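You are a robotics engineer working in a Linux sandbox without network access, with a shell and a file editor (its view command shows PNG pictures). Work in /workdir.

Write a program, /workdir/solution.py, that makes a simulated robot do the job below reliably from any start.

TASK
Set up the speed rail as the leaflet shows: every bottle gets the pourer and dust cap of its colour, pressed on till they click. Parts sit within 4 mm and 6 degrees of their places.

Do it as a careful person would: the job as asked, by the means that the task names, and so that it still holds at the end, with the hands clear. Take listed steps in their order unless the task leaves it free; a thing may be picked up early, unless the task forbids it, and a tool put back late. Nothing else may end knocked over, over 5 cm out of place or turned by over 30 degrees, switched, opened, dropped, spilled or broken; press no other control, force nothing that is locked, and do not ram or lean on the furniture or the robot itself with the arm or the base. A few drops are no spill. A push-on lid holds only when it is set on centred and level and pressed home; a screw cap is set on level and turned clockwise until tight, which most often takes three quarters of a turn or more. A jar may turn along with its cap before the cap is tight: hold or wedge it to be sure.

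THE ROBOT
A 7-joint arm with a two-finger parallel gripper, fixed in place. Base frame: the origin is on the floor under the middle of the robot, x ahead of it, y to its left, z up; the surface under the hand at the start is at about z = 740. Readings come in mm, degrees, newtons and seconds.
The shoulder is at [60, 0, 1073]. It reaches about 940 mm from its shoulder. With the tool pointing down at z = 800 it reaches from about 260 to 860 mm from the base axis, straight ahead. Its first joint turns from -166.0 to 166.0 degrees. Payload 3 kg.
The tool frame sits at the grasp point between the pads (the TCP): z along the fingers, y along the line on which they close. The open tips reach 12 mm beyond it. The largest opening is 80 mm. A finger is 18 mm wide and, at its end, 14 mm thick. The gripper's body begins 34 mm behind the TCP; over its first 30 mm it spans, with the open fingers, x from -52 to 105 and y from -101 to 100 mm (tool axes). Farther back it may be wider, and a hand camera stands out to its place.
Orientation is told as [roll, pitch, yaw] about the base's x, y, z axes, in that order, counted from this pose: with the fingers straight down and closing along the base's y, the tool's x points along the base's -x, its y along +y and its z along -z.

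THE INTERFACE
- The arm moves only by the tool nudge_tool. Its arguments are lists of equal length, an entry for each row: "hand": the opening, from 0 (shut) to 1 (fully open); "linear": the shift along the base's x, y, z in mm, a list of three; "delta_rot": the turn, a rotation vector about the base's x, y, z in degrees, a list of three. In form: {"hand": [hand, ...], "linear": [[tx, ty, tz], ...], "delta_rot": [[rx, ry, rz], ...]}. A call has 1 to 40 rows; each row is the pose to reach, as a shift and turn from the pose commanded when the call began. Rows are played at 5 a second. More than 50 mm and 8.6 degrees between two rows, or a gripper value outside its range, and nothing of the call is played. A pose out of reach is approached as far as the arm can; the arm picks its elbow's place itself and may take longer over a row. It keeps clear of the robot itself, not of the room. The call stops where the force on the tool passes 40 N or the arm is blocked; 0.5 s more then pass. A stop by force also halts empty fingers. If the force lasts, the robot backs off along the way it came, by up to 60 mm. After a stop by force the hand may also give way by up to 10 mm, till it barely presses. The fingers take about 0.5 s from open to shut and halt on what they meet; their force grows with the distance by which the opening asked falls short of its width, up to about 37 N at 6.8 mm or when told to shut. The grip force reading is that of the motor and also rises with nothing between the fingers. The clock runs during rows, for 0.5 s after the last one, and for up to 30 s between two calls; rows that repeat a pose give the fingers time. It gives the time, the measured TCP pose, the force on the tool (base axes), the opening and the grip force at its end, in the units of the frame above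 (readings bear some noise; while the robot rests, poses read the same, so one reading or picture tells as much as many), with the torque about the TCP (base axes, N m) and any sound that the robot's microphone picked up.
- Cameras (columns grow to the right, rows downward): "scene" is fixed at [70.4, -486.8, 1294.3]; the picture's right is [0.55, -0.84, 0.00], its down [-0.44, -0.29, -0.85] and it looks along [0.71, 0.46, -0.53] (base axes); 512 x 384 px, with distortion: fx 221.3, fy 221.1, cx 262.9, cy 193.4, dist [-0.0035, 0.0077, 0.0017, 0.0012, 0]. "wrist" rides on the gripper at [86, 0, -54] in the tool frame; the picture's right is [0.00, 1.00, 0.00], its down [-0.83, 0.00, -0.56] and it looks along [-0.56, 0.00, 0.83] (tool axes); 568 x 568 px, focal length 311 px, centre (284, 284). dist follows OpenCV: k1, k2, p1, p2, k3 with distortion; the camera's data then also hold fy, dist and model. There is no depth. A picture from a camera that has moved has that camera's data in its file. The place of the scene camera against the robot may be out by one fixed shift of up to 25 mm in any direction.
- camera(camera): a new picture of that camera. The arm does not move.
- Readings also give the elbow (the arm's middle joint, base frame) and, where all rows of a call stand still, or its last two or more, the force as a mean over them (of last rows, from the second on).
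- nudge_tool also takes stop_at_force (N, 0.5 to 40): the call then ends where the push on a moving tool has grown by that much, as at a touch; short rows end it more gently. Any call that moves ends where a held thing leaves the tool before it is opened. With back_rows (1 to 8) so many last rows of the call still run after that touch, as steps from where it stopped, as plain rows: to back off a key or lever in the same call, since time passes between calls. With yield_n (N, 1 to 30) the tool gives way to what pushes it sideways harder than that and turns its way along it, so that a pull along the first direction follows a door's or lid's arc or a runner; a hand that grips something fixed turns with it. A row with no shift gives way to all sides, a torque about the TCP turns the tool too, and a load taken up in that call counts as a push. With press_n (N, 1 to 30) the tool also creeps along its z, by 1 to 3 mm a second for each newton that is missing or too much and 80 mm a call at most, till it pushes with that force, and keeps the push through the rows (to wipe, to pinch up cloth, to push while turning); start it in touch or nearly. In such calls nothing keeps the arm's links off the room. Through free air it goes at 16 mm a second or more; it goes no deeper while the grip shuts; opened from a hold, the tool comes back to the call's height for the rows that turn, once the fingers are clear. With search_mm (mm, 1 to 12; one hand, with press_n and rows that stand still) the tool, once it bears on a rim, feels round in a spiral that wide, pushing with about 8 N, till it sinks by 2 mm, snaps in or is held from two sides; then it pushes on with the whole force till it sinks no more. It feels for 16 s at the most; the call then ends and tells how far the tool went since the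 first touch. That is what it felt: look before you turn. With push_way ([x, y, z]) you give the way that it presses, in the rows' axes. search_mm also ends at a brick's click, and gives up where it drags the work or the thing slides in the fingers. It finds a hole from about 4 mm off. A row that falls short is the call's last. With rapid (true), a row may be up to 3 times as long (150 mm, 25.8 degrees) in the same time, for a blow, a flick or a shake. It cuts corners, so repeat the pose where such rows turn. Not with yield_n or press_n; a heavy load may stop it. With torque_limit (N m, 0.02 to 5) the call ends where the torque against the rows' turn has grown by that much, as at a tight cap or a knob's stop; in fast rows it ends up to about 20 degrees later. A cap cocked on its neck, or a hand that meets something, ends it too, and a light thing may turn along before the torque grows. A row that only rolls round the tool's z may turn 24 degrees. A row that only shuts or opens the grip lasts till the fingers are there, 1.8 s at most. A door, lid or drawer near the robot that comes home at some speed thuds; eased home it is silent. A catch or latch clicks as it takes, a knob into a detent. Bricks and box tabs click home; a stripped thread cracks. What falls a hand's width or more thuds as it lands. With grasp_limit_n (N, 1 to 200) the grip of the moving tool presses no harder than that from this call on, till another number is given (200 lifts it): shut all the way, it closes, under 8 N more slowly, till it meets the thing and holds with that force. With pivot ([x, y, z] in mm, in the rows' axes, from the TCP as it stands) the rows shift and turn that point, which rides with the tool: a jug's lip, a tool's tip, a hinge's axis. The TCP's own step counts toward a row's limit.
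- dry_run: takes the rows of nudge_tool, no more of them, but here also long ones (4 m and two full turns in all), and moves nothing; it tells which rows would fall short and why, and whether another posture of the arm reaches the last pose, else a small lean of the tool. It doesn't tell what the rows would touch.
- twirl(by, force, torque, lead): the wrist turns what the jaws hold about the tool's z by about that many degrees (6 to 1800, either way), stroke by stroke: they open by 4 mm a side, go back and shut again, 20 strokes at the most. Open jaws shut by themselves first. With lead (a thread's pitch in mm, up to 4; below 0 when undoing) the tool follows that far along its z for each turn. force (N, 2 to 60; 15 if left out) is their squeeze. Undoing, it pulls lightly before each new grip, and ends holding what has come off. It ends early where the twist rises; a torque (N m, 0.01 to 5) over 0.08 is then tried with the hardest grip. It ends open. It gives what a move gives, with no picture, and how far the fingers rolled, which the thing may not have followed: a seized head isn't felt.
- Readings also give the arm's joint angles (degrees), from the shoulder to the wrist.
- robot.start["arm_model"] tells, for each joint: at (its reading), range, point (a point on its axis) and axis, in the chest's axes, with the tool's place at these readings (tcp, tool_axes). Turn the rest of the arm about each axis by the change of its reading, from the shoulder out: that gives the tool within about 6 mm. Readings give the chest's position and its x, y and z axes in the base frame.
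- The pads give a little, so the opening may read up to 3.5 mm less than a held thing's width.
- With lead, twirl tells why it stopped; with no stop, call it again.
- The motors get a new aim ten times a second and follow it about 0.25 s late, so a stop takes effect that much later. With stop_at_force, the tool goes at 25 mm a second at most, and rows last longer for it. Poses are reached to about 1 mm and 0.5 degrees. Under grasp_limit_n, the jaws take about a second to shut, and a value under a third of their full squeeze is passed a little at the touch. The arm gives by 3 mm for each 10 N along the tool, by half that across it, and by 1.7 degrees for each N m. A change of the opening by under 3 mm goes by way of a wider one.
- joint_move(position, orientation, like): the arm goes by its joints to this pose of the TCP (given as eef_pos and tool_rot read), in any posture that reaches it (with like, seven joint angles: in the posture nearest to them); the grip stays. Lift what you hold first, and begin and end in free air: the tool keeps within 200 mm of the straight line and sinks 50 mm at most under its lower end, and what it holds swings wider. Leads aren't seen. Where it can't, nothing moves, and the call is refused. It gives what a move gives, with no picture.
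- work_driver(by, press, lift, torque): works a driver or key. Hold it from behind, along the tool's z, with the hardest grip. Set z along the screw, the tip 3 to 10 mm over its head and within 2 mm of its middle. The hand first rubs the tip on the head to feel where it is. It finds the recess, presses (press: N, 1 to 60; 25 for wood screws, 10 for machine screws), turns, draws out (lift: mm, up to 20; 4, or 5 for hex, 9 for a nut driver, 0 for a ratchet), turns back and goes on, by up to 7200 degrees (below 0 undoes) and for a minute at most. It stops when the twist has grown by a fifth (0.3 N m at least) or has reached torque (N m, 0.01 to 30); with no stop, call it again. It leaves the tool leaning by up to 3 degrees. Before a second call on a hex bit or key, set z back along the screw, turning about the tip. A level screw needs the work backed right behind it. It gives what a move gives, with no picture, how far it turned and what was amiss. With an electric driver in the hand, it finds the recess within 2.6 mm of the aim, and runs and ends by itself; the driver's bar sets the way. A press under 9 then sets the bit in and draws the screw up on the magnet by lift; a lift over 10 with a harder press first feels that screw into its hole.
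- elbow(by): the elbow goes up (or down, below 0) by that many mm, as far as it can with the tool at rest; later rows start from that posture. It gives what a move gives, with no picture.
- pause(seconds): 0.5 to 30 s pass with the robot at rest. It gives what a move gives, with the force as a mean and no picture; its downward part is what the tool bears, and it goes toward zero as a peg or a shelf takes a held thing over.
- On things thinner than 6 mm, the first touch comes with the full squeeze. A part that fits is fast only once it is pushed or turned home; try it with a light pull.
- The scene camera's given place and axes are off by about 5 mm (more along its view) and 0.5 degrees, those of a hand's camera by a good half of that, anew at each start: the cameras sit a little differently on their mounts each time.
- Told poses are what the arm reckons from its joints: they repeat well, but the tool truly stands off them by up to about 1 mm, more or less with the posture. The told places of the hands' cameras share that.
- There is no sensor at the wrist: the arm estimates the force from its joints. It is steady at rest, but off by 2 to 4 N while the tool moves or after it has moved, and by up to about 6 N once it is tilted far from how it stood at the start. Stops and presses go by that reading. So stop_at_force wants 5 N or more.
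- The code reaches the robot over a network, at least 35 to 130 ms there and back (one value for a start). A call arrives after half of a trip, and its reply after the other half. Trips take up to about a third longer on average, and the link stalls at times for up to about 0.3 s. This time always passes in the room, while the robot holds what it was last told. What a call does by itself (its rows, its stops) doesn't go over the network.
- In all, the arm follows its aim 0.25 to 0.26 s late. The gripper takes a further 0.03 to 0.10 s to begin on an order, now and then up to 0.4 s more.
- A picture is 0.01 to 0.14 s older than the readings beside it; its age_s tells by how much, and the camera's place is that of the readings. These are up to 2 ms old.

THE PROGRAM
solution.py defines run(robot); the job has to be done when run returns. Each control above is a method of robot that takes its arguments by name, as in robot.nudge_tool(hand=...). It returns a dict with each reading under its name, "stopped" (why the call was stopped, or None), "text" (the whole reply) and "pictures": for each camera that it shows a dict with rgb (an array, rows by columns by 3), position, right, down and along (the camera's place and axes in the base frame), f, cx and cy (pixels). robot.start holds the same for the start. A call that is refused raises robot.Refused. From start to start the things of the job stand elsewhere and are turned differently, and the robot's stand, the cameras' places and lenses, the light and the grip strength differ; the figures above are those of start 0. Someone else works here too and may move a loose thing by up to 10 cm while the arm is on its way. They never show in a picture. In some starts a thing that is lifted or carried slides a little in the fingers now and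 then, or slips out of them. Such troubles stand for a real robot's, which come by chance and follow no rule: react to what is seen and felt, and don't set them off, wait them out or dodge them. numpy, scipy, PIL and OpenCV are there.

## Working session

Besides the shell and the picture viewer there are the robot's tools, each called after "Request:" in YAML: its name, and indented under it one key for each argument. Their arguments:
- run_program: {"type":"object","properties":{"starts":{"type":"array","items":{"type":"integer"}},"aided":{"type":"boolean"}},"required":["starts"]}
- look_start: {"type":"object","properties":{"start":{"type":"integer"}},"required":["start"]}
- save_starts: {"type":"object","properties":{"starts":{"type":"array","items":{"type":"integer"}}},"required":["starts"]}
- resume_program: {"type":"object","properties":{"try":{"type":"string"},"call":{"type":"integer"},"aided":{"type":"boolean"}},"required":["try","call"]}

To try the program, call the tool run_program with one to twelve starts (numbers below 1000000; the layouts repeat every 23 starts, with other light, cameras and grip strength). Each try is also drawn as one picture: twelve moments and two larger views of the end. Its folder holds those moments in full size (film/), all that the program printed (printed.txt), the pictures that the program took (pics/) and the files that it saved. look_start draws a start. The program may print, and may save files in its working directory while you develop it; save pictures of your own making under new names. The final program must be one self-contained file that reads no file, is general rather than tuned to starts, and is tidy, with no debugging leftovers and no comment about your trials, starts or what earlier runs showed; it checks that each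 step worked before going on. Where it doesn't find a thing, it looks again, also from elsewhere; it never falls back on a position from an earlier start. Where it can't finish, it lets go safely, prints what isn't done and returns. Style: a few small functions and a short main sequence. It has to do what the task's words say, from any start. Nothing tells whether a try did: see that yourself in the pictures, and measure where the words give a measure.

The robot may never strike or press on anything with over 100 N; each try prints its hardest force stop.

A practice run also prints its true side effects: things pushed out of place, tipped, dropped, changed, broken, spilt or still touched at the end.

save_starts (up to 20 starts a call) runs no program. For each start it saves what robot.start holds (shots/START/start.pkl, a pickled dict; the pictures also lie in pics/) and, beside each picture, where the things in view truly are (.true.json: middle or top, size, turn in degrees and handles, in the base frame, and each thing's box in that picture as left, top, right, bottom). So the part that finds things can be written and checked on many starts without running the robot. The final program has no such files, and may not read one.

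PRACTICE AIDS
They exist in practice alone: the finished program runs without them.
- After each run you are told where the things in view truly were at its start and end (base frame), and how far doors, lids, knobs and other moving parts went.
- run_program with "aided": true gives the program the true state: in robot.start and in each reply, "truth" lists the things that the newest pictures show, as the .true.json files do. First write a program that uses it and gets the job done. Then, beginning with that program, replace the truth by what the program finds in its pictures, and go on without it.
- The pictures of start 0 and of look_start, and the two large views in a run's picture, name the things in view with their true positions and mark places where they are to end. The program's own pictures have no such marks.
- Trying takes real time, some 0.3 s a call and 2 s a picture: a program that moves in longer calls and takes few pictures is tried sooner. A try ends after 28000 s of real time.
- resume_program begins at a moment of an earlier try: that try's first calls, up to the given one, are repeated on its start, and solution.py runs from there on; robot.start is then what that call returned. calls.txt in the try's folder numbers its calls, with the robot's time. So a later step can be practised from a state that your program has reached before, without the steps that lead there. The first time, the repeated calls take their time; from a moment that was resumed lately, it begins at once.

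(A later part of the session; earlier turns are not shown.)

Request:
run_program:
  starts: [1,2,3,4,5,6,7,8,9,10,11]
  aided: true

```text
start 1: the program ran to its end; ended at 355 s after 223 calls; force stops 0; side effects: none; picture: runs/007_start1/film.png
truly, at the start (base frame, mm): small rum bottle middle [669.0, -491.0, 765.0], turned 0.0 degrees; small pineapple bottle middle [637.0, 248.0, 822.0], turned -66.0 degrees; small syrup bottle middle [381.0, -257.0, 765.0], turned -84.0 degrees; small bitter bottle middle [758.0, 279.0, 822.0], turned -40.0 degrees; small lime bottle middle [508.0, 349.0, 822.0], turned 160.0 degrees; short jigger middle [763.0, -13.0, 791.0], turned 25.0 degrees; black pourer middle [441.0, 137.0, 770.0], turned 109.0 degrees; black dust cap middle [469.0, -30.0, 749.0], turned 87.0 degrees; yellow pourer middle [735.0, 377.0, 770.0], turned 118.0 degrees; yellow dust cap middle [504.0, -359.0, 768.0], turned 76.0 degrees; white pourer middle [443.0, 56.0, 757.0], turned 81.0 degrees; white dust cap middle [773.0, -179.0, 768.0], turned 116.0 degrees; red pourer middle [734.0, 124.0, 780.0], turned 24.0 degrees; red dust cap middle [728.0, -238.0, 768.0], turned 56.0 degrees; green pourer middle [750.0, -94.0, 780.0], turned 66.0 degrees; green dust cap middle [481.0, -92.0, 758.0], turned 127.0 degrees
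truly, at the end (base frame, mm): small rum bottle middle [669.0, -491.0, 765.0], turned 0.0 degrees; small pineapple bottle middle [637.0, 248.0, 822.0], turned -66.0 degrees; small syrup bottle middle [381.0, -257.0, 765.0], turned -84.0 degrees; small bitter bottle middle [758.0, 279.0, 822.0], turned -40.0 degrees; small lime bottle middle [508.0, 349.0, 822.0], turned 160.0 degrees; short jigger middle [763.0, -13.0, 791.0], turned 25.0 degrees; black pourer middle [441.0, 137.0, 770.0], turned 109.0 degrees; black dust cap middle [469.0, -30.0, 749.0], turned 87.0 degrees; yellow pourer middle [735.0, 377.0, 770.0], turned 118.0 degrees; yellow dust cap middle [504.0, -359.0, 768.0], turned 76.0 degrees; white pourer middle [443.0, 56.0, 757.0], turned 81.0 degrees; white dust cap middle [773.0, -179.0, 768.0], turned 116.0 degrees; red pourer middle [734.0, 124.0, 780.0], turned 24.0 degrees; red dust cap middle [728.0, -238.0, 768.0], turned 56.0 degrees; green pourer middle [750.0, -94.0, 780.0], turned 66.0 degrees; green dust cap middle [481.0, -92.0, 758.0], turned 127.0 degrees

start 2: the program ran to its end; ended at 346 s after 242 calls; force stops 0; side effects: none; picture: runs/007_start2/film.png
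truly, at the start (base frame, mm): small rum bottle middle [780.0, -384.0, 766.0], turned 3.0 degrees; small pineapple bottle middle [597.0, 411.0, 822.0], turned -48.0 degrees; small syrup bottle middle [885.0, -197.0, 765.0], turned -88.0 degrees; small bitter bottle middle [451.0, 304.0, 812.0], turned -33.0 degrees; small lime bottle middle [639.0, 505.0, 812.0], turned 177.0 degrees; short jigger middle [762.0, -43.0, 791.0], turned -135.0 degrees; black pourer middle [766.0, 65.0, 780.0], turned -44.0 degrees; black dust cap middle [578.0, 106.0, 768.0], turned 56.0 degrees; yellow pourer middle [704.0, 441.0, 780.0], turned -109.0 degrees; yellow dust cap middle [688.0, -314.0, 758.0], turned 156.0 degrees; white pourer middle [461.0, 232.0, 770.0], turned 176.0 degrees; white dust cap middle [471.0, 93.0, 758.0], turned 60.0 degrees; red pourer middle [805.0, 357.0, 770.0], turned 140.0 degrees; red dust cap middle [474.0, -177.0, 749.0], turned 89.0 degrees; green pourer middle [683.0, 336.0, 780.0], turned -94.0 degrees; green dust cap middle [632.0, -219.0, 768.0], turned -43.0 degrees
truly, at the end (base frame, mm): small rum bottle middle [780.0, -384.0, 766.0], turned 3.0 degrees; small pineapple bottle middle [597.0, 411.0, 822.0], turned -48.0 degrees; small syrup bottle middle [885.0, -197.0, 765.0], turned -88.0 degrees; small bitter bottle middle [451.0, 304.0, 812.0], turned -33.0 degrees; small lime bottle middle [639.0, 505.0, 812.0], turned 177.0 degrees; short jigger middle [762.0, -43.0, 791.0], turned -135.0 degrees; black pourer middle [766.0, 65.0, 780.0], turned -44.0 degrees; black dust cap middle [578.0, 106.0, 768.0], turned 56.0 degrees; yellow pourer middle [704.0, 441.0, 780.0], turned -109.0 degrees; yellow dust cap middle [688.0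, -314.0, 758.0], turned 156.0 degrees; white pourer middle [461.0, 232.0, 770.0], turned 176.0 degrees; white dust cap middle [471.0, 93.0, 758.0], turned 60.0 degrees; red pourer middle [805.0, 357.0, 770.0], turned 140.0 degrees; red dust cap middle [474.0, -177.0, 749.0], turned 89.0 degrees; green pourer middle [683.0, 336.0, 780.0], turned -94.0 degrees; green dust cap middle [632.0, -219.0, 768.0], turned -43.0 degrees

start 3: the program ran to its end; ended at 333 s after 247 calls; force stops 0; side effects: none; picture: runs/007_start3/film.png
truly, at the start (base frame, mm): small rum bottle middle [878.0, -322.0, 765.0], turned -83.0 degrees; small pineapple bottle middle [451.0, 57.0, 812.0], turned -155.0 degrees; small syrup bottle middle [731.0, -432.0, 812.0], turned -39.0 degrees; small bitter bottle middle [668.0, 271.0, 822.0], turned -171.0 degrees; small lime bottle middle [459.0, 186.0, 812.0], turned -92.0 degrees; short jigger middle [602.0, -442.0, 760.0], turned -1.0 degrees; black pourer middle [567.0, 92.0, 780.0], turned 77.0 degrees; black dust cap middle [506.0, -36.0, 768.0], turned 97.0 degrees; yellow pourer middle [573.0, 175.0, 780.0], turned -4.0 degrees; yellow dust cap middle [780.0, -119.0, 768.0], turned 142.0 degrees; white pourer middle [463.0, -131.0, 757.0], turned -68.0 degrees; white dust cap middle [768.0, -197.0, 768.0], turned 173.0 degrees; red pourer middle [708.0, 405.0, 770.0], turned 44.0 degrees; red dust cap middle [474.0, -107.0, 749.0], turned -96.0 degrees; green pourer middle [483.0, 259.0, 770.0], turned -154.0 degrees; green dust cap middle [471.0, -284.0, 749.0], turned -86.0 degrees
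truly, at the end (base frame, mm): small rum bottle middle [878.0, -322.0, 765.0], turned -83.0 degrees; small pineapple bottle middle [451.0, 57.0, 812.0], turned -155.0 degrees; small syrup bottle middle [731.0, -432.0, 812.0], turned -39.0 degrees; small bitter bottle middle [668.0, 271.0, 822.0], turned -171.0 degrees; small lime bottle middle [459.0, 186.0, 812.0], turned -92.0 degrees; short jigger middle [602.0, -442.0, 760.0], turned -1.0 degrees; black pourer middle [567.0, 92.0, 780.0], turned 77.0 degrees; black dust cap middle [506.0, -36.0, 768.0], turned 97.0 degrees; yellow pourer middle [573.0, 175.0, 780.0], turned -4.0 degrees; yellow dust cap middle [780.0, -119.0, 768.0], turned 142.0 degrees; white pourer middle [463.0, -131.0, 757.0], turned -68.0 degrees; white dust cap middle [768.0, -197.0, 768.0], turned 173.0 degrees; red pourer middle [708.0, 405.0, 770.0], turned 44.0 degrees; red dust cap middle [474.0, -107.0, 749.0], turned -96.0 degrees; green pourer middle [483.0, 259.0, 770.0], turned -154.0 degrees; green dust cap middle [471.0, -284.0, 749.0], turned -86.0 degrees

start 4: the program ran to its end; ended at 347 s after 242 calls; force stops 0; side effects: none; picture: runs/007_start4/film.png
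truly, at the start (base frame, mm): small rum bottle middle [660.0, -629.0, 812.0], turned 2.0 degrees; small pineapple bottle middle [749.0, -183.0, 822.0], turned -107.0 degrees; small syrup bottle middle [549.0, -565.0, 822.0], turned -99.0 degrees; small bitter bottle middle [688.0, 136.0, 822.0], turned 19.0 degrees; small lime bottle middle [814.0, 78.0, 812.0], turned 136.0 degrees; short jigger middle [458.0, -412.0, 781.0], turned -119.0 degrees; black pourer middle [735.0, 35.0, 780.0], turned -33.0 degrees; black dust cap middle [471.0, -222.0, 758.0], turned -103.0 degrees; yellow pourer middle [566.0, 58.0, 780.0], turned -18.0 degrees; yellow dust cap middle [796.0, -464.0, 758.0], turned 21.0 degrees; white pourer middle [483.0, 89.0, 770.0], turned 42.0 degrees; white dust cap middle [680.0, -491.0, 768.0], turned 24.0 degrees; red pourer middle [458.0, -311.0, 770.0], turned -155.0 degrees; red dust cap middle [515.0, -263.0, 768.0], turned -133.0 degrees; green pourer middle [438.0, -46.0, 770.0], turned -57.0 degrees; green dust cap middle [570.0, -117.0, 768.0], turned -53.0 degrees
truly, at the end (base frame, mm): small rum bottle middle [660.0, -629.0, 812.0], turned 2.0 degrees; small pineapple bottle middle [749.0, -183.0, 822.0], turned -107.0 degrees; small syrup bottle middle [549.0, -565.0, 822.0], turned -99.0 degrees; small bitter bottle middle [688.0, 136.0, 822.0], turned 19.0 degrees; small lime bottle middle [814.0, 78.0, 812.0], turned 136.0 degrees; short jigger middle [458.0, -412.0, 781.0], turned -119.0 degrees; black pourer middle [735.0, 35.0, 780.0], turned -33.0 degrees; black dust cap middle [471.0, -222.0, 758.0], turned -103.0 degrees; yellow pourer middle [566.0, 58.0, 780.0], turned -18.0 degrees; yellow dust cap middle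 [796.0, -464.0, 758.0], turned 21.0 degrees; white dust cap middle [585.0, -519.0, 768.0], turned 32.0 degrees; red dust cap middle [515.0, -263.0, 768.0], turned -133.0 degrees; speed rail middle [660.0, -220.0, 766.0], turned -90.0 degrees; bottle board middle [638.0, -220.0, 757.0], turned -90.0 degrees

start 5: the program ran to its end; ended at 330 s after 273 calls; force stops 0; side effects: none; picture: runs/007_start5/film.png
truly, at the start (base frame, mm): small rum bottle middle [700.0, -391.0, 766.0], turned -176.0 degrees; small pineapple bottle middle [751.0, 244.0, 822.0], turned 83.0 degrees; small syrup bottle middle [496.0, -253.0, 822.0], turned 104.0 degrees; small bitter bottle middle [568.0, 438.0, 822.0], turned -155.0 degrees; small lime bottle middle [737.0, 547.0, 766.0], turned -180.0 degrees; short jigger middle [648.0, -181.0, 791.0], turned 38.0 degrees; black pourer middle [480.0, 304.0, 770.0], turned -75.0 degrees; black dust cap middle [476.0, -77.0, 758.0], turned -109.0 degrees; yellow pourer middle [831.0, 339.0, 770.0], turned 102.0 degrees; yellow dust cap middle [555.0, -16.0, 768.0], turned 93.0 degrees; white pourer middle [579.0, 48.0, 780.0], turned 92.0 degrees; white dust cap middle [586.0, 223.0, 768.0], turned -55.0 degrees; red pourer middle [804.0, 399.0, 770.0], turned -168.0 degrees; red dust cap middle [798.0, -59.0, 759.0], turned -88.0 degrees; green pourer middle [457.0, 155.0, 770.0], turned 177.0 degrees; green dust cap middle [740.0, 98.0, 768.0], turned -19.0 degrees
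truly, at the end (base frame, mm): small rum bottle middle [700.0, -391.0, 766.0], turned -176.0 degrees; small pineapple bottle middle [751.0, 244.0, 822.0], turned 83.0 degrees; small bitter bottle middle [568.0, 438.0, 822.0], turned -155.0 degrees; small lime bottle middle [737.0, 547.0, 766.0], turned -180.0 degrees; short jigger middle [648.0, -181.0, 791.0], turned 38.0 degrees; black pourer middle [480.0, 304.0, 770.0], turned -75.0 degrees; black dust cap middle [476.0, -77.0, 758.0], turned -109.0 degrees; yellow pourer middle [831.0, 339.0, 770.0], turned 102.0 degrees; yellow dust cap middle [555.0, -16.0, 768.0], turned 93.0 degrees; white pourer middle [579.0, 48.0, 780.0], turned 92.0 degrees; white dust cap middle [586.0, 223.0, 768.0], turned -55.0 degrees; red pourer middle [804.0, 399.0, 770.0], turned -168.0 degrees; green pourer middle [457.0, 155.0, 770.0], turned 177.0 degrees; green dust cap middle [740.0, 98.0, 768.0], turned -19.0 degrees

start 6: the program ran to its end; ended at 323 s after 223 calls; force stops 0; side effects: none; picture: runs/007_start6/film.png
truly, at the start (base frame, mm): small rum bottle middle [602.0, 44.0, 766.0], turned -45.0 degrees; small pineapple bottle middle [351.0, 648.0, 822.0], turned 167.0 degrees; small syrup bottle middle [742.0, 219.0, 822.0], turned 174.0 degrees; small bitter bottle middle [214.0, 474.0, 812.0], turned -33.0 degrees; small lime bottle middle [477.0, 752.0, 812.0], turned -165.0 degrees; short jigger middle [856.0, 179.0, 781.0], turned 155.0 degrees; black pourer middle [222.0, 648.0, 780.0], turned 142.0 degrees; black dust cap middle [459.0, 234.0, 758.0], turned 70.0 degrees; yellow pourer middle [206.0, 588.0, 780.0], turned -40.0 degrees; yellow dust cap middle [864.0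, 337.0, 758.0], turned 46.0 degrees; white pourer middle [503.0, 179.0, 770.0], turned 110.0 degrees; white dust cap middle [426.0, 463.0, 768.0], turned -159.0 degrees; red pourer middle [327.0, 415.0, 770.0], turned -130.0 degrees; red dust cap middle [794.0, 317.0, 768.0], turned -25.0 degrees; green pourer middle [411.0, 312.0, 770.0], turned 71.0 degrees; green dust cap middle [530.0, 587.0, 768.0], turned -159.0 degrees
truly, at the end (base frame, mm): small rum bottle middle [602.0, 44.0, 766.0], turned -45.0 degrees; small pineapple bottle middle [351.0, 648.0, 822.0], turned 167.0 degrees; small syrup bottle middle [742.0, 219.0, 822.0], turned 174.0 degrees; small bitter bottle middle [214.0, 474.0, 812.0], turned -33.0 degrees; small lime bottle middle [477.0, 752.0, 812.0], turned -165.0 degrees; short jigger middle [856.0, 179.0, 781.0], turned 155.0 degrees; black pourer middle [222.0, 648.0, 780.0], turned 142.0 degrees; black dust cap middle [459.0, 234.0, 758.0], turned 70.0 degrees; yellow pourer middle [206.0, 588.0, 780.0], turned -40.0 degrees; yellow dust cap middle [864.0, 337.0, 758.0], turned 46.0 degrees; white pourer middle [503.0, 179.0, 770.0], turned 110.0 degrees; white dust cap middle [426.0, 463.0, 768.0], turned -159.0 degrees; red pourer middle [327.0, 415.0, 770.0], turned -130.0 degrees; red dust cap middle [794.0, 317.0, 768.0], turned -25.0 degrees; green pourer middle [411.0, 312.0, 770.0], turned 71.0 degrees; green dust cap middle [530.0, 587.0, 768.0], turned -159.0 degrees

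start 7: the program ran to its end; ended at 335 s after 244 calls; force stops 0; side effects: none; picture: runs/007_start7/film.png
truly, at the start (base frame, mm): small rum bottle middle [440.0, -450.0, 812.0], turned -122.0 degrees; small pineapple bottle middle [513.0, 191.0, 822.0], turned -76.0 degrees; small syrup bottle middle [523.0, -186.0, 822.0], turned -100.0 degrees; small bitter bottle middle [809.0, 91.0, 812.0], turned -150.0 degrees; small lime bottle middle [649.0, 254.0, 812.0], turned -69.0 degrees; short jigger middle [675.0, -597.0, 760.0], turned 0.0 degrees; black pourer middle [549.0, -355.0, 780.0], turned -24.0 degrees; black dust cap middle [614.0, -443.0, 768.0], turned 174.0 degrees; yellow pourer middle [581.0, 39.0, 780.0], turned 45.0 degrees; yellow dust cap middle [605.0, -531.0, 768.0], turned -52.0 degrees; white pourer middle [686.0, 81.0, 780.0], turned -161.0 degrees; white dust cap middle [744.0, -23.0, 768.0], turned -123.0 degrees; red pourer middle [773.0, 22.0, 780.0], turned 95.0 degrees; red dust cap middle [449.0, -226.0, 758.0], turned -80.0 degrees; green pourer middle [451.0, -85.0, 770.0], turned 21.0 degrees; green dust cap middle [730.0, -197.0, 768.0], turned -56.0 degrees
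truly, at the end (base frame, mm): small rum bottle middle [440.0, -450.0, 812.0], turned -122.0 degrees; small pineapple bottle middle [513.0, 191.0, 822.0], turned -76.0 degrees; small syrup bottle middle [523.0, -186.0, 822.0], turned -100.0 degrees; small lime bottle middle [649.0, 254.0, 812.0], turned -69.0 degrees; short jigger middle [675.0, -597.0, 760.0], turned 0.0 degrees; black pourer middle [549.0, -355.0, 780.0], turned -24.0 degrees; black dust cap middle [614.0, -443.0, 768.0], turned 174.0 degrees; yellow pourer middle [581.0, 39.0, 780.0], turned 45.0 degrees; yellow dust cap middle [605.0, -531.0, 768.0], turned -52.0 degrees; white pourer middle [686.0, 81.0, 780.0], turned -161.0 degrees; red dust cap middle [433.0, -149.0, 758.0], turned -79.0 degrees; green pourer middle [451.0, -85.0, 770.0], turned 21.0 degrees; speed rail middle [660.0, -170.0, 766.0], turned -90.0 degrees; bottle board middle [638.0, -170.0, 757.0], turned -90.0 degrees

start 8: the program ran to its end; ended at 340 s after 249 calls; force stops 0; side effects: none; picture: runs/007_start8/film.png
truly, at the start (base frame, mm): small rum bottle middle [660.0, -256.0, 822.0], turned 41.0 degrees; small pineapple bottle middle [691.0, 569.0, 766.0], turned -2.0 degrees; small syrup bottle middle [535.0, -255.0, 822.0], turned 74.0 degrees; small bitter bottle middle [781.0, 434.0, 822.0], turned -119.0 degrees; small lime bottle middle [697.0, 355.0, 822.0], turned -53.0 degrees; short jigger middle [743.0, 15.0, 791.0], turned -162.0 degrees; black pourer middle [629.0, 387.0, 780.0], turned 16.0 degrees; black dust cap middle [579.0, -163.0, 768.0], turned 111.0 degrees; yellow pourer middle [480.0, 373.0, 770.0], turned 50.0 degrees; yellow dust cap middle [746.0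, -341.0, 758.0], turned 46.0 degrees; white pourer middle [478.0, 293.0, 770.0], turned -110.0 degrees; white dust cap middle [777.0, 173.0, 768.0], turned 142.0 degrees; red pourer middle [587.0, 117.0, 767.0], turned 74.0 degrees; red dust cap middle [706.0, -341.0, 758.0], turned 41.0 degrees; green pourer middle [616.0, 490.0, 770.0], turned -126.0 degrees; green dust cap middle [448.0, 4.0, 758.0], turned -54.0 degrees
truly, at the end (base frame, mm): small rum bottle middle [660.0, -256.0, 822.0], turned 41.0 degrees; small pineapple bottle middle [691.0, 569.0, 766.0], turned -2.0 degrees; small syrup bottle middle [535.0, -255.0, 822.0], turned 74.0 degrees; small bitter bottle middle [781.0, 434.0, 822.0], turned -119.0 degrees; small lime bottle middle [697.0, 355.0, 822.0], turned -53.0 degrees; short jigger middle [743.0, 15.0, 791.0], turned -162.0 degrees; black pourer middle [629.0, 387.0, 780.0], turned 16.0 degrees; black dust cap middle [579.0, -163.0, 768.0], turned 111.0 degrees; yellow pourer middle [480.0, 373.0, 770.0], turned 50.0 degrees; yellow dust cap middle [746.0, -341.0, 758.0], turned 46.0 degrees; white pourer middle [478.0, 293.0, 770.0], turned -110.0 degrees; white dust cap middle [777.0, 173.0, 768.0], turned 142.0 degrees; red pourer middle [587.0, 117.0, 767.0], turned 74.0 degrees; red dust cap middle [706.0, -341.0, 758.0], turned 41.0 degrees; green pourer middle [616.0, 490.0, 770.0], turned -126.0 degrees; green dust cap middle [448.0, 4.0, 758.0], turned -54.0 degrees

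start 9: the program ran to its end; ended at 354 s after 262 calls; force stops 0; side effects: none; picture: runs/007_start9/film.png
truly, at the start (base frame, mm): small rum bottle middle [930.0, 21.0, 765.0], turned -123.0 degrees; small pineapple bottle middle [439.0, 189.0, 765.0], turned -43.0 degrees; small syrup bottle middle [812.0, 194.0, 822.0], turned -36.0 degrees; small bitter bottle middle [271.0, 525.0, 822.0], turned -82.0 degrees; small lime bottle middle [492.0, 725.0, 812.0], turned 145.0 degrees; short jigger middle [732.0, 408.0, 791.0], turned -102.0 degrees; black pourer middle [602.0, 545.0, 780.0], turned 124.0 degrees; black dust cap middle [680.0, 33.0, 758.0], turned -176.0 degrees; yellow pourer middle [327.0, 669.0, 770.0], turned -53.0 degrees; yellow dust cap middle [738.0, 117.0, 768.0], turned -92.0 degrees; white pourer middle [663.0, 478.0, 780.0], turned 68.0 degrees; white dust cap middle [527.0, 307.0, 768.0], turned -131.0 degrees; red pourer middle [617.0, 247.0, 780.0], turned 77.0 degrees; red dust cap middle [892.0, 129.0, 768.0], turned -36.0 degrees; green pourer middle [311.0, 402.0, 770.0], turned -69.0 degrees; green dust cap middle [802.0, 304.0, 768.0], turned -99.0 degrees
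truly, at the end (base frame, mm): small rum bottle middle [930.0, 21.0, 765.0], turned -123.0 degrees; small pineapple bottle middle [439.0, 189.0, 765.0], turned -43.0 degrees; small syrup bottle middle [812.0, 194.0, 822.0], turned -36.0 degrees; small bitter bottle middle [271.0, 525.0, 822.0], turned -82.0 degrees; small lime bottle middle [492.0, 725.0, 812.0], turned 145.0 degrees; short jigger middle [732.0, 408.0, 791.0], turned -102.0 degrees; black pourer middle [602.0, 545.0, 780.0], turned 124.0 degrees; black dust cap middle [680.0, 33.0, 758.0], turned -176.0 degrees; yellow pourer middle [327.0, 669.0, 770.0], turned -53.0 degrees; yellow dust cap middle [738.0, 117.0, 768.0], turned -92.0 degrees; white pourer middle [663.0, 478.0, 780.0], turned 68.0 degrees; white dust cap middle [527.0, 307.0, 768.0], turned -131.0 degrees; red pourer middle [617.0, 247.0, 780.0], turned 77.0 degrees; red dust cap middle [892.0, 129.0, 768.0], turned -36.0 degrees; green pourer middle [311.0, 402.0, 770.0], turned -69.0 degrees; green dust cap middle [765.0, 364.0, 768.0], turned -104.0 degrees

start 10: the program ran to its end; ended at 352 s after 242 calls; force stops 0; side effects: none; picture: runs/007_start10/film.png
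truly, at the start (base frame, mm): small rum bottle middle [910.0, 235.0, 822.0], turned 55.0 degrees; small pineapple bottle middle [285.0, 713.0, 812.0], turned 110.0 degrees; small syrup bottle middle [549.0, 156.0, 812.0], turned -37.0 degrees; small bitter bottle middle [349.0, 578.0, 822.0], turned 115.0 degrees; small lime bottle middle [457.0, 658.0, 822.0], turned -51.0 degrees; short jigger middle [458.0, 249.0, 760.0], turned 133.0 degrees; black pourer middle [262.0, 605.0, 780.0], turned -56.0 degrees; black dust cap middle [832.0, 129.0, 768.0], turned -41.0 degrees; yellow pourer middle [355.0, 745.0, 770.0], turned -39.0 degrees; yellow dust cap middle [644.0, 474.0, 768.0], turned 153.0 degrees; white pourer middle [496.0, 376.0, 780.0], turned -168.0 degrees; white dust cap middle [349.0, 375.0, 758.0], turned 52.0 degrees; red pourer middle [532.0, 612.0, 780.0], turned -81.0 degrees; red dust cap middle [642.0, 267.0, 768.0], turned 12.0 degrees; green pourer middle [480.0, 743.0, 770.0], turned 144.0 degrees; green dust cap middle [744.0, 110.0, 768.0], turned -22.0 degrees
truly, at the end (base frame, mm): small rum bottle middle [910.0, 235.0, 822.0], turned 55.0 degrees; small pineapple bottle middle [285.0, 713.0, 812.0], turned 110.0 degrees; small syrup bottle middle [549.0, 156.0, 812.0], turned -37.0 degrees; small bitter bottle middle [349.0, 578.0, 822.0], turned 115.0 degrees; small lime bottle middle [457.0, 658.0, 822.0], turned -51.0 degrees; short jigger middle [458.0, 249.0, 760.0], turned 133.0 degrees; black pourer middle [262.0, 605.0, 780.0], turned -56.0 degrees; black dust cap middle [832.0, 129.0, 768.0], turned -41.0 degrees; yellow pourer middle [355.0, 745.0, 770.0], turned -39.0 degrees; yellow dust cap middle [644.0,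 474.0, 768.0], turned 153.0 degrees; white pourer middle [496.0, 376.0, 780.0], turned -168.0 degrees; white dust cap middle [349.0, 375.0, 758.0], turned 52.0 degrees; red pourer middle [532.0, 612.0, 780.0], turned -81.0 degrees; red dust cap middle [642.0, 267.0, 768.0], turned 12.0 degrees; green pourer middle [480.0, 743.0, 770.0], turned 144.0 degrees; green dust cap middle [744.0, 110.0, 768.0], turned -22.0 degrees

start 11: the program ran to its end; ended at 362 s after 267 calls; force stops 0; side effects: none; picture: runs/007_start11/film.png
truly, at the start (base frame, mm): small rum bottle middle [643.0, -399.0, 822.0], turned 140.0 degrees; small pineapple bottle middle [723.0, 137.0, 822.0], turned 82.0 degrees; small syrup bottle middle [459.0, -413.0, 812.0], turned 110.0 degrees; small bitter bottle middle [571.0, 238.0, 822.0], turned 129.0 degrees; small lime bottle middle [747.0, 219.0, 822.0], turned 154.0 degrees; short jigger middle [733.0, -544.0, 781.0], turned -73.0 degrees; black pourer middle [751.0, -209.0, 780.0], turned -73.0 degrees; black dust cap middle [442.0, -66.0, 758.0], turned -132.0 degrees; yellow pourer middle [739.0, -9.0, 780.0], turned 49.0 degrees; yellow dust cap middle [828.0, -428.0, 758.0], turned -88.0 degrees; white pourer middle [585.0, 12.0, 767.0], turned -121.0 degrees; white dust cap middle [733.0, -144.0, 768.0], turned -23.0 degrees; red pourer middle [546.0, -250.0, 780.0], turned 4.0 degrees; red dust cap middle [796.0, -423.0, 758.0], turned -174.0 degrees; green pourer middle [434.0, -273.0, 757.0], turned -84.0 degrees; green dust cap middle [651.0, -469.0, 768.0], turned -161.0 degrees
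truly, at the end (base frame, mm): small rum bottle middle [643.0, -399.0, 822.0], turned 140.0 degrees; small pineapple bottle middle [723.0, 137.0, 822.0], turned 82.0 degrees; small syrup bottle middle [459.0, -413.0, 812.0], turned 110.0 degrees; small bitter bottle middle [571.0, 238.0, 822.0], turned 129.0 degrees; small lime bottle middle [747.0, 219.0, 822.0], turned 154.0 degrees; short jigger middle [733.0, -544.0, 781.0], turned -73.0 degrees; black pourer middle [751.0, -209.0, 780.0], turned -73.0 degrees; black dust cap middle [469.0, -3.0, 758.0], turned -132.0 degrees; yellow pourer middle [739.0, -9.0, 780.0], turned 49.0 degrees; yellow dust cap middle [828.0, -428.0, 758.0], turned -88.0 degrees; white pourer middle [585.0, 12.0, 767.0], turned -121.0 degrees; white dust cap middle [733.0, -144.0, 768.0], turned -23.0 degrees; red pourer middle [546.0, -250.0, 780.0], turned 4.0 degrees; red dust cap middle [796.0, -423.0, 758.0], turned -174.0 degrees; green pourer middle [434.0, -273.0, 757.0], turned -84.0 degrees; green dust cap middle [651.0, -469.0, 768.0], turned -161.0 degrees
```

Request:
run_program:
  starts: [13,14,15,16,17,18,19,20,21,22]
  aided: true

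```text
start 13: the program ran to its end; ended at 324 s after 228 calls; force stops 0; side effects: none; picture: runs/008_start13/film.png
truly, at the start (base frame, mm): small rum bottle middle [874.0, -391.0, 765.0], turned -85.0 degrees; small pineapple bottle middle [397.0, 267.0, 765.0], turned 90.0 degrees; small syrup bottle middle [660.0, -300.0, 822.0], turned -69.0 degrees; small bitter bottle middle [765.0, 464.0, 765.0], turned 176.0 degrees; small lime bottle middle [738.0, 288.0, 822.0], turned -99.0 degrees; short jigger middle [732.0, -323.0, 791.0], turned -94.0 degrees; black pourer middle [558.0, 322.0, 780.0], turned -171.0 degrees; black dust cap middle [505.0, -328.0, 768.0], turned 83.0 degrees; yellow pourer middle [740.0, 10.0, 780.0], turned 10.0 degrees; yellow dust cap middle [686.0, -429.0, 758.0], turned -22.0 degrees; white pourer middle [773.0, -186.0, 780.0], turned 86.0 degrees; white dust cap middle [459.0, -347.0, 758.0], turned -89.0 degrees; red pourer middle [579.0, 113.0, 780.0], turned 111.0 degrees; red dust cap middle [825.0, -331.0, 749.0], turned -81.0 degrees; green pourer middle [674.0, 408.0, 770.0], turned 74.0 degrees; green dust cap middle [729.0, -96.0, 768.0], turned 137.0 degrees
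truly, at the end (base frame, mm): small rum bottle middle [874.0, -391.0, 765.0], turned -85.0 degrees; small pineapple bottle middle [397.0, 267.0, 765.0], turned 90.0 degrees; small lime bottle middle [738.0, 288.0, 822.0], turned -99.0 degrees; black pourer middle [558.0, 322.0, 780.0], turned -171.0 degrees; black dust cap middle [578.0, -310.0, 768.0], turned 82.0 degrees; yellow pourer middle [740.0, 10.0, 780.0], turned 10.0 degrees; yellow dust cap middle [686.0, -429.0, 758.0], turned -22.0 degrees; white dust cap middle [459.0, -347.0, 758.0], turned -89.0 degrees; red pourer middle [579.0, 113.0, 780.0], turned 111.0 degrees; green dust cap middle [729.0, -96.0, 768.0], turned 137.0 degrees; speed rail middle [660.0, -20.0, 766.0], turned -90.0 degrees; bottle board middle [638.0, -20.0, 757.0], turned -90.0 degrees

start 14: the program ran to its end; ended at 354 s after 258 calls; force stops 0; side effects: none; picture: runs/008_start14/film.png
truly, at the start (base frame, mm): small rum bottle middle [830.0, -105.0, 812.0], turned -50.0 degrees; small pineapple bottle middle [466.0, 214.0, 812.0], turned 14.0 degrees; small syrup bottle middle [746.0, 16.0, 822.0], turned 3.0 degrees; small bitter bottle middle [576.0, 523.0, 822.0], turned 117.0 degrees; small lime bottle middle [702.0, 479.0, 822.0], turned -62.0 degrees; short jigger middle [603.0, -219.0, 781.0], turned -170.0 degrees; black pourer middle [802.0, 427.0, 770.0], turned 176.0 degrees; black dust cap middle [738.0, 239.0, 768.0], turned -32.0 degrees; yellow pourer middle [676.0, 610.0, 770.0], turned -115.0 degrees; yellow dust cap middle [467.0, -89.0, 758.0], turned 19.0 degrees; white pourer middle [479.0, 500.0, 770.0], turned 146.0 degrees; white dust cap middle [580.0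, 163.0, 768.0], turned -22.0 degrees; red pourer middle [455.0, 107.0, 770.0], turned 91.0 degrees; red dust cap middle [731.0, -223.0, 758.0], turned -125.0 degrees; green pourer middle [586.0, 261.0, 767.0], turned -175.0 degrees; green dust cap middle [798.0, 125.0, 759.0], turned 91.0 degrees
truly, at the end (base frame, mm): small rum bottle middle [830.0, -105.0, 812.0], turned -50.0 degrees; small pineapple bottle middle [466.0, 214.0, 812.0], turned 14.0 degrees; small syrup bottle middle [746.0, 16.0, 822.0], turned 3.0 degrees; small bitter bottle middle [576.0, 523.0, 822.0], turned 117.0 degrees; small lime bottle middle [702.0, 479.0, 822.0], turned -62.0 degrees; short jigger middle [603.0, -219.0, 781.0], turned -170.0 degrees; black pourer middle [802.0, 427.0, 770.0], turned 176.0 degrees; black dust cap middle [738.0, 239.0, 768.0], turned -32.0 degrees; yellow pourer middle [676.0, 610.0, 770.0], turned -115.0 degrees; yellow dust cap middle [467.0, -89.0, 758.0], turned 19.0 degrees; white pourer middle [479.0, 500.0, 770.0], turned 146.0 degrees; white dust cap middle [580.0, 163.0, 768.0], turned -22.0 degrees; red pourer middle [455.0, 107.0, 770.0], turned 91.0 degrees; red dust cap middle [731.0, -223.0, 758.0], turned -125.0 degrees; green pourer middle [586.0, 261.0, 767.0], turned -175.0 degrees; green dust cap middle [798.0, 125.0, 759.0], turned 91.0 degrees

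start 15: the program ran to its end; ended at 335 s after 223 calls; force stops 0; side effects: none; picture: runs/008_start15/film.png
truly, at the start (base frame, mm): small rum bottle middle [735.0, -394.0, 822.0], turned 20.0 degrees; small pineapple bottle middle [455.0, 227.0, 812.0], turned -26.0 degrees; small syrup bottle middle [560.0, -235.0, 822.0], turned 74.0 degrees; small bitter bottle middle [830.0, 272.0, 812.0], turned 107.0 degrees; small lime bottle middle [524.0, 329.0, 822.0], turned 168.0 degrees; short jigger middle [572.0, -163.0, 791.0], turned -87.0 degrees; black pourer middle [454.0, 83.0, 770.0], turned 57.0 degrees; black dust cap middle [467.0, 38.0, 758.0], turned -133.0 degrees; yellow pourer middle [617.0, 266.0, 780.0], turned 167.0 degrees; yellow dust cap middle [495.0, -376.0, 768.0], turned 15.0 degrees; white pourer middle [431.0, -271.0, 770.0], turned 12.0 degrees; white dust cap middle [450.0, -129.0, 758.0], turned -93.0 degrees; red pourer middle [483.0, -84.0, 770.0], turned 102.0 degrees; red dust cap middle [558.0, 44.0, 768.0], turned -18.0 degrees; green pourer middle [547.0, -24.0, 780.0], turned -16.0 degrees; green dust cap middle [550.0, -331.0, 768.0], turned -62.0 degrees
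truly, at the end (base frame, mm): small rum bottle middle [735.0, -394.0, 822.0], turned 20.0 degrees; small pineapple bottle middle [455.0, 227.0, 812.0], turned -26.0 degrees; small syrup bottle middle [560.0, -235.0, 822.0], turned 74.0 degrees; small bitter bottle middle [830.0, 272.0, 812.0], turned 107.0 degrees; small lime bottle middle [524.0, 329.0, 822.0], turned 168.0 degrees; short jigger middle [572.0, -163.0, 791.0], turned -87.0 degrees; black pourer middle [454.0, 83.0, 770.0], turned 57.0 degrees; black dust cap middle [467.0, 38.0, 758.0], turned -133.0 degrees; yellow pourer middle [617.0, 266.0, 780.0], turned 167.0 degrees; yellow dust cap middle [495.0, -376.0, 768.0], turned 15.0 degrees; white pourer middle [431.0, -271.0, 770.0], turned 12.0 degrees; white dust cap middle [450.0, -129.0, 758.0], turned -93.0 degrees; red pourer middle [483.0, -84.0, 770.0], turned 102.0 degrees; red dust cap middle [558.0, 44.0, 768.0], turned -18.0 degrees; green pourer middle [547.0, -24.0, 780.0], turned -16.0 degrees; green dust cap middle [550.0, -331.0, 768.0], turned -62.0 degrees

start 16: the program ran to its end; ended at 330 s after 223 calls; force stops 0; side effects: none; picture: runs/008_start16/film.png
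truly, at the start (base frame, mm): small rum bottle middle [732.0, 70.0, 812.0], turned -169.0 degrees; small pineapple bottle middle [489.0, 747.0, 822.0], turned 102.0 degrees; small syrup bottle middle [592.0, 106.0, 766.0], turned -41.0 degrees; small bitter bottle middle [589.0, 732.0, 812.0], turned -32.0 degrees; small lime bottle middle [428.0, 572.0, 822.0], turned -137.0 degrees; short jigger middle [677.0, 520.0, 791.0], turned -180.0 degrees; black pourer middle [523.0, 241.0, 757.0], turned 116.0 degrees; black dust cap middle [613.0, 366.0, 768.0], turned -141.0 degrees; yellow pourer middle [313.0, 625.0, 770.0], turned -49.0 degrees; yellow dust cap middle [722.0, 251.0, 768.0], turned -127.0 degrees; white pourer middle [380.0, 398.0, 770.0], turned 124.0 degrees; white dust cap middle [619.0, 321.0, 768.0], turned -71.0 degrees; red pourer middle [359.0, 690.0, 770.0], turned -55.0 degrees; red dust cap middle [584.0, 390.0, 768.0], turned -57.0 degrees; green pourer middle [629.0, 579.0, 780.0], turned 159.0 degrees; green dust cap middle [559.0, 197.0, 758.0], turned -44.0 degrees
truly, at the end (base frame, mm): small rum bottle middle [732.0, 70.0, 812.0], turned -169.0 degrees; small pineapple bottle middle [489.0, 747.0, 822.0], turned 102.0 degrees; small syrup bottle middle [592.0, 106.0, 766.0], turned -41.0 degrees; small bitter bottle middle [589.0, 732.0, 812.0], turned -32.0 degrees; small lime bottle middle [428.0, 572.0, 822.0], turned -137.0 degrees; short jigger middle [677.0, 520.0, 791.0], turned -180.0 degrees; black pourer middle [523.0, 241.0, 757.0], turned 116.0 degrees; black dust cap middle [613.0, 366.0, 768.0], turned -141.0 degrees; yellow pourer middle [313.0, 625.0, 770.0], turned -49.0 degrees; yellow dust cap middle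 [722.0, 251.0, 768.0], turned -127.0 degrees; white pourer middle [380.0, 398.0, 770.0], turned 124.0 degrees; white dust cap middle [619.0, 321.0, 768.0], turned -71.0 degrees; red pourer middle [359.0, 690.0, 770.0], turned -55.0 degrees; red dust cap middle [584.0, 390.0, 768.0], turned -57.0 degrees; green pourer middle [629.0, 579.0, 780.0], turned 159.0 degrees; green dust cap middle [559.0, 197.0, 758.0], turned -44.0 degrees

start 17: the program ran to its end; ended at 348 s after 244 calls; force stops 0; side effects: none; picture: runs/008_start17/film.png
truly, at the start (base frame, mm): small rum bottle middle [723.0, -391.0, 822.0], turned 131.0 degrees; small pineapple bottle middle [580.0, 356.0, 822.0], turned -103.0 degrees; small syrup bottle middle [873.0, -351.0, 812.0], turned 41.0 degrees; small bitter bottle middle [706.0, 444.0, 766.0], turned 0.0 degrees; small lime bottle middle [859.0, 314.0, 812.0], turned 31.0 degrees; short jigger middle [493.0, -325.0, 760.0], turned -84.0 degrees; black pourer middle [517.0, 208.0, 770.0], turned 44.0 degrees; black dust cap middle [645.0, 143.0, 768.0], turned -10.0 degrees; yellow pourer middle [796.0, 168.0, 780.0], turned 165.0 degrees; yellow dust cap middle [511.0, -246.0, 758.0], turned 2.0 degrees; white pourer middle [509.0, -138.0, 770.0], turned 17.0 degrees; white dust cap middle [709.0, -322.0, 768.0], turned 7.0 degrees; red pourer middle [520.0, 38.0, 770.0], turned 172.0 degrees; red dust cap middle [791.0, -426.0, 758.0], turned 112.0 degrees; green pourer middle [849.0, 219.0, 770.0], turned 91.0 degrees; green dust cap middle [821.0, -129.0, 768.0], turned 47.0 degrees
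truly, at the end (base frame, mm): small pineapple bottle middle [580.0, 356.0, 822.0], turned -103.0 degrees; small bitter bottle middle [706.0, 444.0, 766.0], turned 0.0 degrees; small lime bottle middle [859.0, 314.0, 812.0], turned 31.0 degrees; short jigger middle [493.0, -325.0, 760.0], turned -84.0 degrees; black pourer middle [517.0, 208.0, 770.0], turned 44.0 degrees; black dust cap middle [645.0, 143.0, 768.0], turned -10.0 degrees; yellow pourer middle [796.0, 168.0, 780.0], turned 165.0 degrees; yellow dust cap middle [511.0, -246.0, 758.0], turned 2.0 degrees; white pourer middle [509.0, -138.0, 770.0], turned 17.0 degrees; white dust cap middle [709.0, -322.0, 768.0], turned 7.0 degrees; red pourer middle [520.0, 38.0, 770.0], turned 172.0 degrees; green pourer middle [849.0, 219.0, 770.0], turned 91.0 degrees; green dust cap middle [821.0, -129.0, 768.0], turned 47.0 degrees; speed rail middle [710.0, -20.0, 766.0], turned -90.0 degrees; bottle board middle [688.0, -20.0, 757.0], turned -90.0 degrees

start 18: the program ran to its end; ended at 361 s after 255 calls; force stops 0; side effects: none; picture: runs/008_start18/film.png
truly, at the start (base frame, mm): small rum bottle middle [892.0, 134.0, 766.0], turned -135.0 degrees; small pineapple bottle middle [327.0, 617.0, 822.0], turned -57.0 degrees; small syrup bottle middle [483.0, 371.0, 822.0], turned -123.0 degrees; small bitter bottle middle [311.0, 737.0, 822.0], turned 5.0 degrees; small lime bottle middle [485.0, 653.0, 822.0], turned -72.0 degrees; short jigger middle [747.0, 168.0, 791.0], turned 137.0 degrees; black pourer middle [403.0, 758.0, 780.0], turned 38.0 degrees; black dust cap middle [327.0, 380.0, 758.0], turned -51.0 degrees; yellow pourer middle [300.0, 433.0, 755.0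], turned 45.0 degrees; yellow dust cap middle [552.0, 346.0, 768.0], turned -22.0 degrees; white pourer middle [730.0, 396.0, 780.0], turned 9.0 degrees; white dust cap middle [577.0, 192.0, 768.0], turned 145.0 degrees; red pourer middle [208.0, 580.0, 780.0], turned 34.0 degrees; red dust cap middle [577.0, 298.0, 768.0], turned 19.0 degrees; green pourer middle [255.0, 640.0, 780.0], turned -70.0 degrees; green dust cap middle [401.0, 340.0, 758.0], turned 36.0 degrees
truly, at the end (base frame, mm): small rum bottle middle [892.0, 134.0, 766.0], turned -135.0 degrees; small pineapple bottle middle [327.0, 617.0, 822.0], turned -57.0 degrees; small syrup bottle middle [483.0, 371.0, 822.0], turned -123.0 degrees; small bitter bottle middle [311.0, 737.0, 822.0], turned 5.0 degrees; small lime bottle middle [485.0, 653.0, 822.0], turned -72.0 degrees; short jigger middle [747.0, 168.0, 791.0], turned 137.0 degrees; black pourer middle [403.0, 758.0, 780.0], turned 38.0 degrees; black dust cap middle [327.0, 380.0, 758.0], turned -51.0 degrees; yellow pourer middle [300.0, 433.0, 755.0], turned 45.0 degrees; yellow dust cap middle [552.0, 346.0, 768.0], turned -22.0 degrees; white pourer middle [730.0, 396.0, 780.0], turned 9.0 degrees; white dust cap middle [577.0, 192.0, 768.0], turned 145.0 degrees; red pourer middle [208.0, 580.0, 780.0], turned 34.0 degrees; red dust cap middle [614.0, 229.0, 768.0], turned 28.0 degrees; green pourer middle [255.0, 640.0, 780.0], turned -70.0 degrees; green dust cap middle [401.0, 340.0, 758.0], turned 36.0 degrees

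start 19: the program ran to its end; ended at 350 s after 258 calls; force stops 0; side effects: none; picture: runs/008_start19/film.png
truly, at the start (base frame, mm): small rum bottle middle [841.0, 123.0, 766.0], turned -136.0 degrees; small pineapple bottle middle [267.0, 450.0, 812.0], turned -64.0 degrees; small syrup bottle middle [570.0, 286.0, 822.0], turned 78.0 degrees; small bitter bottle middle [173.0, 548.0, 812.0], turned -159.0 degrees; small lime bottle middle [265.0, 688.0, 822.0], turned 120.0 degrees; short jigger middle [837.0, 423.0, 760.0], turned -45.0 degrees; black pourer middle [352.0, 379.0, 755.0], turned -40.0 degrees; black dust cap middle [703.0, 253.0, 768.0], turned 7.0 degrees; yellow pourer middle [199.0, 648.0, 780.0], turned 148.0 degrees; yellow dust cap middle [733.0, 217.0, 768.0], turned 50.0 degrees; white pourer middle [540.0, 571.0, 780.0], turned -111.0 degrees; white dust cap middle [406.0, 308.0, 758.0], turned -9.0 degrees; red pourer middle [450.0, 693.0, 780.0], turned 51.0 degrees; red dust cap middle [477.0, 245.0, 758.0], turned 149.0 degrees; green pourer middle [448.0, 428.0, 780.0], turned -121.0 degrees; green dust cap middle [651.0, 470.0, 768.0], turned -114.0 degrees
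truly, at the end (base frame, mm): small rum bottle middle [841.0, 123.0, 766.0], turned -136.0 degrees; small pineapple bottle middle [267.0, 450.0, 812.0], turned -64.0 degrees; small syrup bottle middle [570.0, 286.0, 822.0], turned 78.0 degrees; small bitter bottle middle [173.0, 548.0, 812.0], turned -159.0 degrees; small lime bottle middle [265.0, 688.0, 822.0], turned 120.0 degrees; short jigger middle [837.0, 423.0, 760.0], turned -45.0 degrees; black pourer middle [352.0, 379.0, 755.0], turned -40.0 degrees; black dust cap middle [703.0, 253.0, 768.0], turned 7.0 degrees; yellow pourer middle [199.0, 648.0, 780.0], turned 148.0 degrees; yellow dust cap middle [733.0, 217.0, 768.0], turned 50.0 degrees; white pourer middle [540.0, 571.0, 780.0], turned -111.0 degrees; white dust cap middle [406.0, 308.0, 758.0], turned -9.0 degrees; red pourer middle [450.0, 693.0, 780.0], turned 51.0 degrees; red dust cap middle [477.0, 245.0, 758.0], turned 149.0 degrees; green pourer middle [448.0, 428.0, 780.0], turned -121.0 degrees; green dust cap middle [651.0, 470.0, 768.0], turned -114.0 degrees

start 20: the program ran to its end; ended at 327 s after 224 calls; force stops 0; side effects: none; picture: runs/008_start20/film.png
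truly, at the start (base frame, mm): small rum bottle middle [721.0, -543.0, 812.0], turned 136.0 degrees; small pineapple bottle middle [552.0, 223.0, 822.0], turned 40.0 degrees; small syrup bottle middle [649.0, -410.0, 822.0], turned -174.0 degrees; small bitter bottle middle [660.0, 233.0, 822.0], turned -22.0 degrees; small lime bottle middle [781.0, 173.0, 822.0], turned 14.0 degrees; short jigger middle [820.0, -434.0, 781.0], turned -51.0 degrees; black pourer middle [495.0, 86.0, 780.0], turned -110.0 degrees; black dust cap middle [736.0, -446.0, 768.0], turned 90.0 degrees; yellow pourer middle [437.0, 47.0, 770.0], turned -155.0 degrees; yellow dust cap middle [468.0, -309.0, 758.0], turned 169.0 degrees; white pourer middle [437.0, -236.0, 770.0], turned 154.0 degrees; white dust cap middle [447.0, -139.0, 758.0], turned 86.0 degrees; red pourer middle [757.0, 51.0, 780.0], turned -109.0 degrees; red dust cap middle [536.0, -114.0, 768.0], turned 153.0 degrees; green pourer middle [587.0, 64.0, 767.0], turned 78.0 degrees; green dust cap middle [734.0, -309.0, 768.0], turned 0.0 degrees
truly, at the end (base frame, mm): small rum bottle middle [721.0, -543.0, 812.0], turned 136.0 degrees; small pineapple bottle middle [552.0, 223.0, 822.0], turned 40.0 degrees; small syrup bottle middle [649.0, -410.0, 822.0], turned -174.0 degrees; small bitter bottle middle [660.0, 233.0, 822.0], turned -22.0 degrees; small lime bottle middle [781.0, 173.0, 822.0], turned 14.0 degrees; short jigger middle [820.0, -434.0, 781.0], turned -51.0 degrees; black pourer middle [495.0, 86.0, 780.0], turned -110.0 degrees; black dust cap middle [736.0, -446.0, 768.0], turned 90.0 degrees; yellow pourer middle [437.0, 47.0, 770.0], turned -155.0 degrees; yellow dust cap middle [468.0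, -309.0, 758.0], turned 169.0 degrees; white pourer middle [437.0, -236.0, 770.0], turned 154.0 degrees; white dust cap middle [447.0, -139.0, 758.0], turned 86.0 degrees; red pourer middle [757.0, 51.0, 780.0], turned -109.0 degrees; red dust cap middle [536.0, -114.0, 768.0], turned 153.0 degrees; green pourer middle [587.0, 64.0, 767.0], turned 78.0 degrees; green dust cap middle [734.0, -309.0, 768.0], turned 0.0 degrees

start 21: the program ran to its end; ended at 350 s after 223 calls; force stops 0; side effects: none; picture: runs/008_start21/film.png
truly, at the start (base frame, mm): small rum bottle middle [815.0, -310.0, 812.0], turned -148.0 degrees; small pineapple bottle middle [462.0, 143.0, 812.0], turned -152.0 degrees; small syrup bottle middle [396.0, -69.0, 766.0], turned -92.0 degrees; small bitter bottle middle [768.0, 327.0, 822.0], turned 136.0 degrees; small lime bottle middle [704.0, 459.0, 765.0], turned -6.0 degrees; short jigger middle [767.0, -157.0, 791.0], turned 13.0 degrees; black pourer middle [751.0, 104.0, 780.0], turned 64.0 degrees; black dust cap middle [594.0, -373.0, 768.0], turned -159.0 degrees; yellow pourer middle [566.0, 283.0, 780.0], turned 99.0 degrees; yellow dust cap middle [727.0, -227.0, 768.0], turned 114.0 degrees; white pourer middle [752.0, 31.0, 780.0], turned 82.0 degrees; white dust cap middle [481.0, -161.0, 758.0], turned -160.0 degrees; red pourer middle [465.0, 8.0, 770.0], turned -81.0 degrees; red dust cap middle [637.0, -354.0, 768.0], turned -155.0 degrees; green pourer middle [551.0, -150.0, 780.0], turned 50.0 degrees; green dust cap middle [592.0, 83.0, 768.0], turned 137.0 degrees
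truly, at the end (base frame, mm): small pineapple bottle middle [462.0, 143.0, 812.0], turned -152.0 degrees; small syrup bottle middle [396.0, -69.0, 766.0], turned -92.0 degrees; small bitter bottle middle [768.0, 327.0, 822.0], turned 136.0 degrees; small lime bottle middle [704.0, 459.0, 765.0], turned -6.0 degrees; short jigger middle [767.0, -157.0, 791.0], turned 13.0 degrees; black pourer middle [751.0, 104.0, 780.0], turned 64.0 degrees; black dust cap middle [594.0, -373.0, 768.0], turned -159.0 degrees; yellow pourer middle [566.0, 283.0, 780.0], turned 99.0 degrees; yellow dust cap middle [727.0, -227.0, 768.0], turned 114.0 degrees; white pourer middle [752.0, 31.0, 780.0], turned 82.0 degrees; white dust cap middle [481.0, -161.0, 758.0], turned -160.0 degrees; red pourer middle [465.0, 8.0, 770.0], turned -81.0 degrees; red dust cap middle [637.0, -354.0, 768.0], turned -155.0 degrees; green pourer middle [551.0, -150.0, 780.0], turned 50.0 degrees; green dust cap middle [592.0, 83.0, 768.0], turned 137.0 degrees; speed rail middle [660.0, -20.0, 766.0], turned -90.0 degrees

start 22: the program ran to its end; ended at 339 s after 263 calls; force stops 0; side effects: none; picture: runs/008_start22/film.png
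truly, at the start (base frame, mm): small rum bottle middle [722.0, -542.0, 812.0], turned -34.0 degrees; small pineapple bottle middle [624.0, 199.0, 822.0], turned -23.0 degrees; small syrup bottle middle [636.0, -496.0, 822.0], turned -33.0 degrees; small bitter bottle middle [740.0, 255.0, 822.0], turned -24.0 degrees; small lime bottle middle [885.0, 124.0, 765.0], turned -93.0 degrees; short jigger middle [755.0, -264.0, 791.0], turned -126.0 degrees; black pourer middle [471.0, -122.0, 770.0], turned 139.0 degrees; black dust cap middle [795.0, -391.0, 758.0], turned -68.0 degrees; yellow pourer middle [494.0, 43.0, 780.0], turned 122.0 degrees; yellow dust cap middle [552.0, -472.0, 768.0], turned -35.0 degrees; white pourer middle [476.0, -296.0, 770.0], turned -36.0 degrees; white dust cap middle [501.0, -218.0, 768.0], turned -87.0 degrees; red pourer middle [763.0, -9.0, 780.0], turned -15.0 degrees; red dust cap middle [525.0, -355.0, 768.0], turned 39.0 degrees; green pourer middle [750.0, -101.0, 780.0], turned 159.0 degrees; green dust cap middle [565.0, 22.0, 768.0], turned -7.0 degrees
truly, at the end (base frame, mm): small rum bottle middle [722.0, -542.0, 812.0], turned -34.0 degrees; small pineapple bottle middle [624.0, 199.0, 822.0], turned -23.0 degrees; small syrup bottle middle [636.0, -496.0, 822.0], turned -33.0 degrees; black pourer middle [471.0, -122.0, 770.0], turned 139.0 degrees; yellow pourer middle [494.0, 43.0, 780.0], turned 122.0 degrees; yellow dust cap middle [552.0, -472.0, 768.0], turned -35.0 degrees; white pourer middle [476.0, -296.0, 770.0], turned -36.0 degrees; white dust cap middle [501.0, -218.0, 768.0], turned -87.0 degrees; red pourer middle [763.0, -9.0, 780.0], turned -15.0 degrees; red dust cap middle [525.0, -355.0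, 768.0], turned 39.0 degrees; green pourer middle [750.0, -101.0, 780.0], turned 159.0 degrees; green dust cap middle [565.0, 22.0, 768.0], turned -7.0 degrees; speed rail middle [660.0, -120.0, 766.0], turned -90.0 degrees; bottle board middle [638.0, -120.0, 757.0], turned -90.0 degrees; leaflet middle [904.0, -129.0, 873.0], turned -92.0 degrees
```

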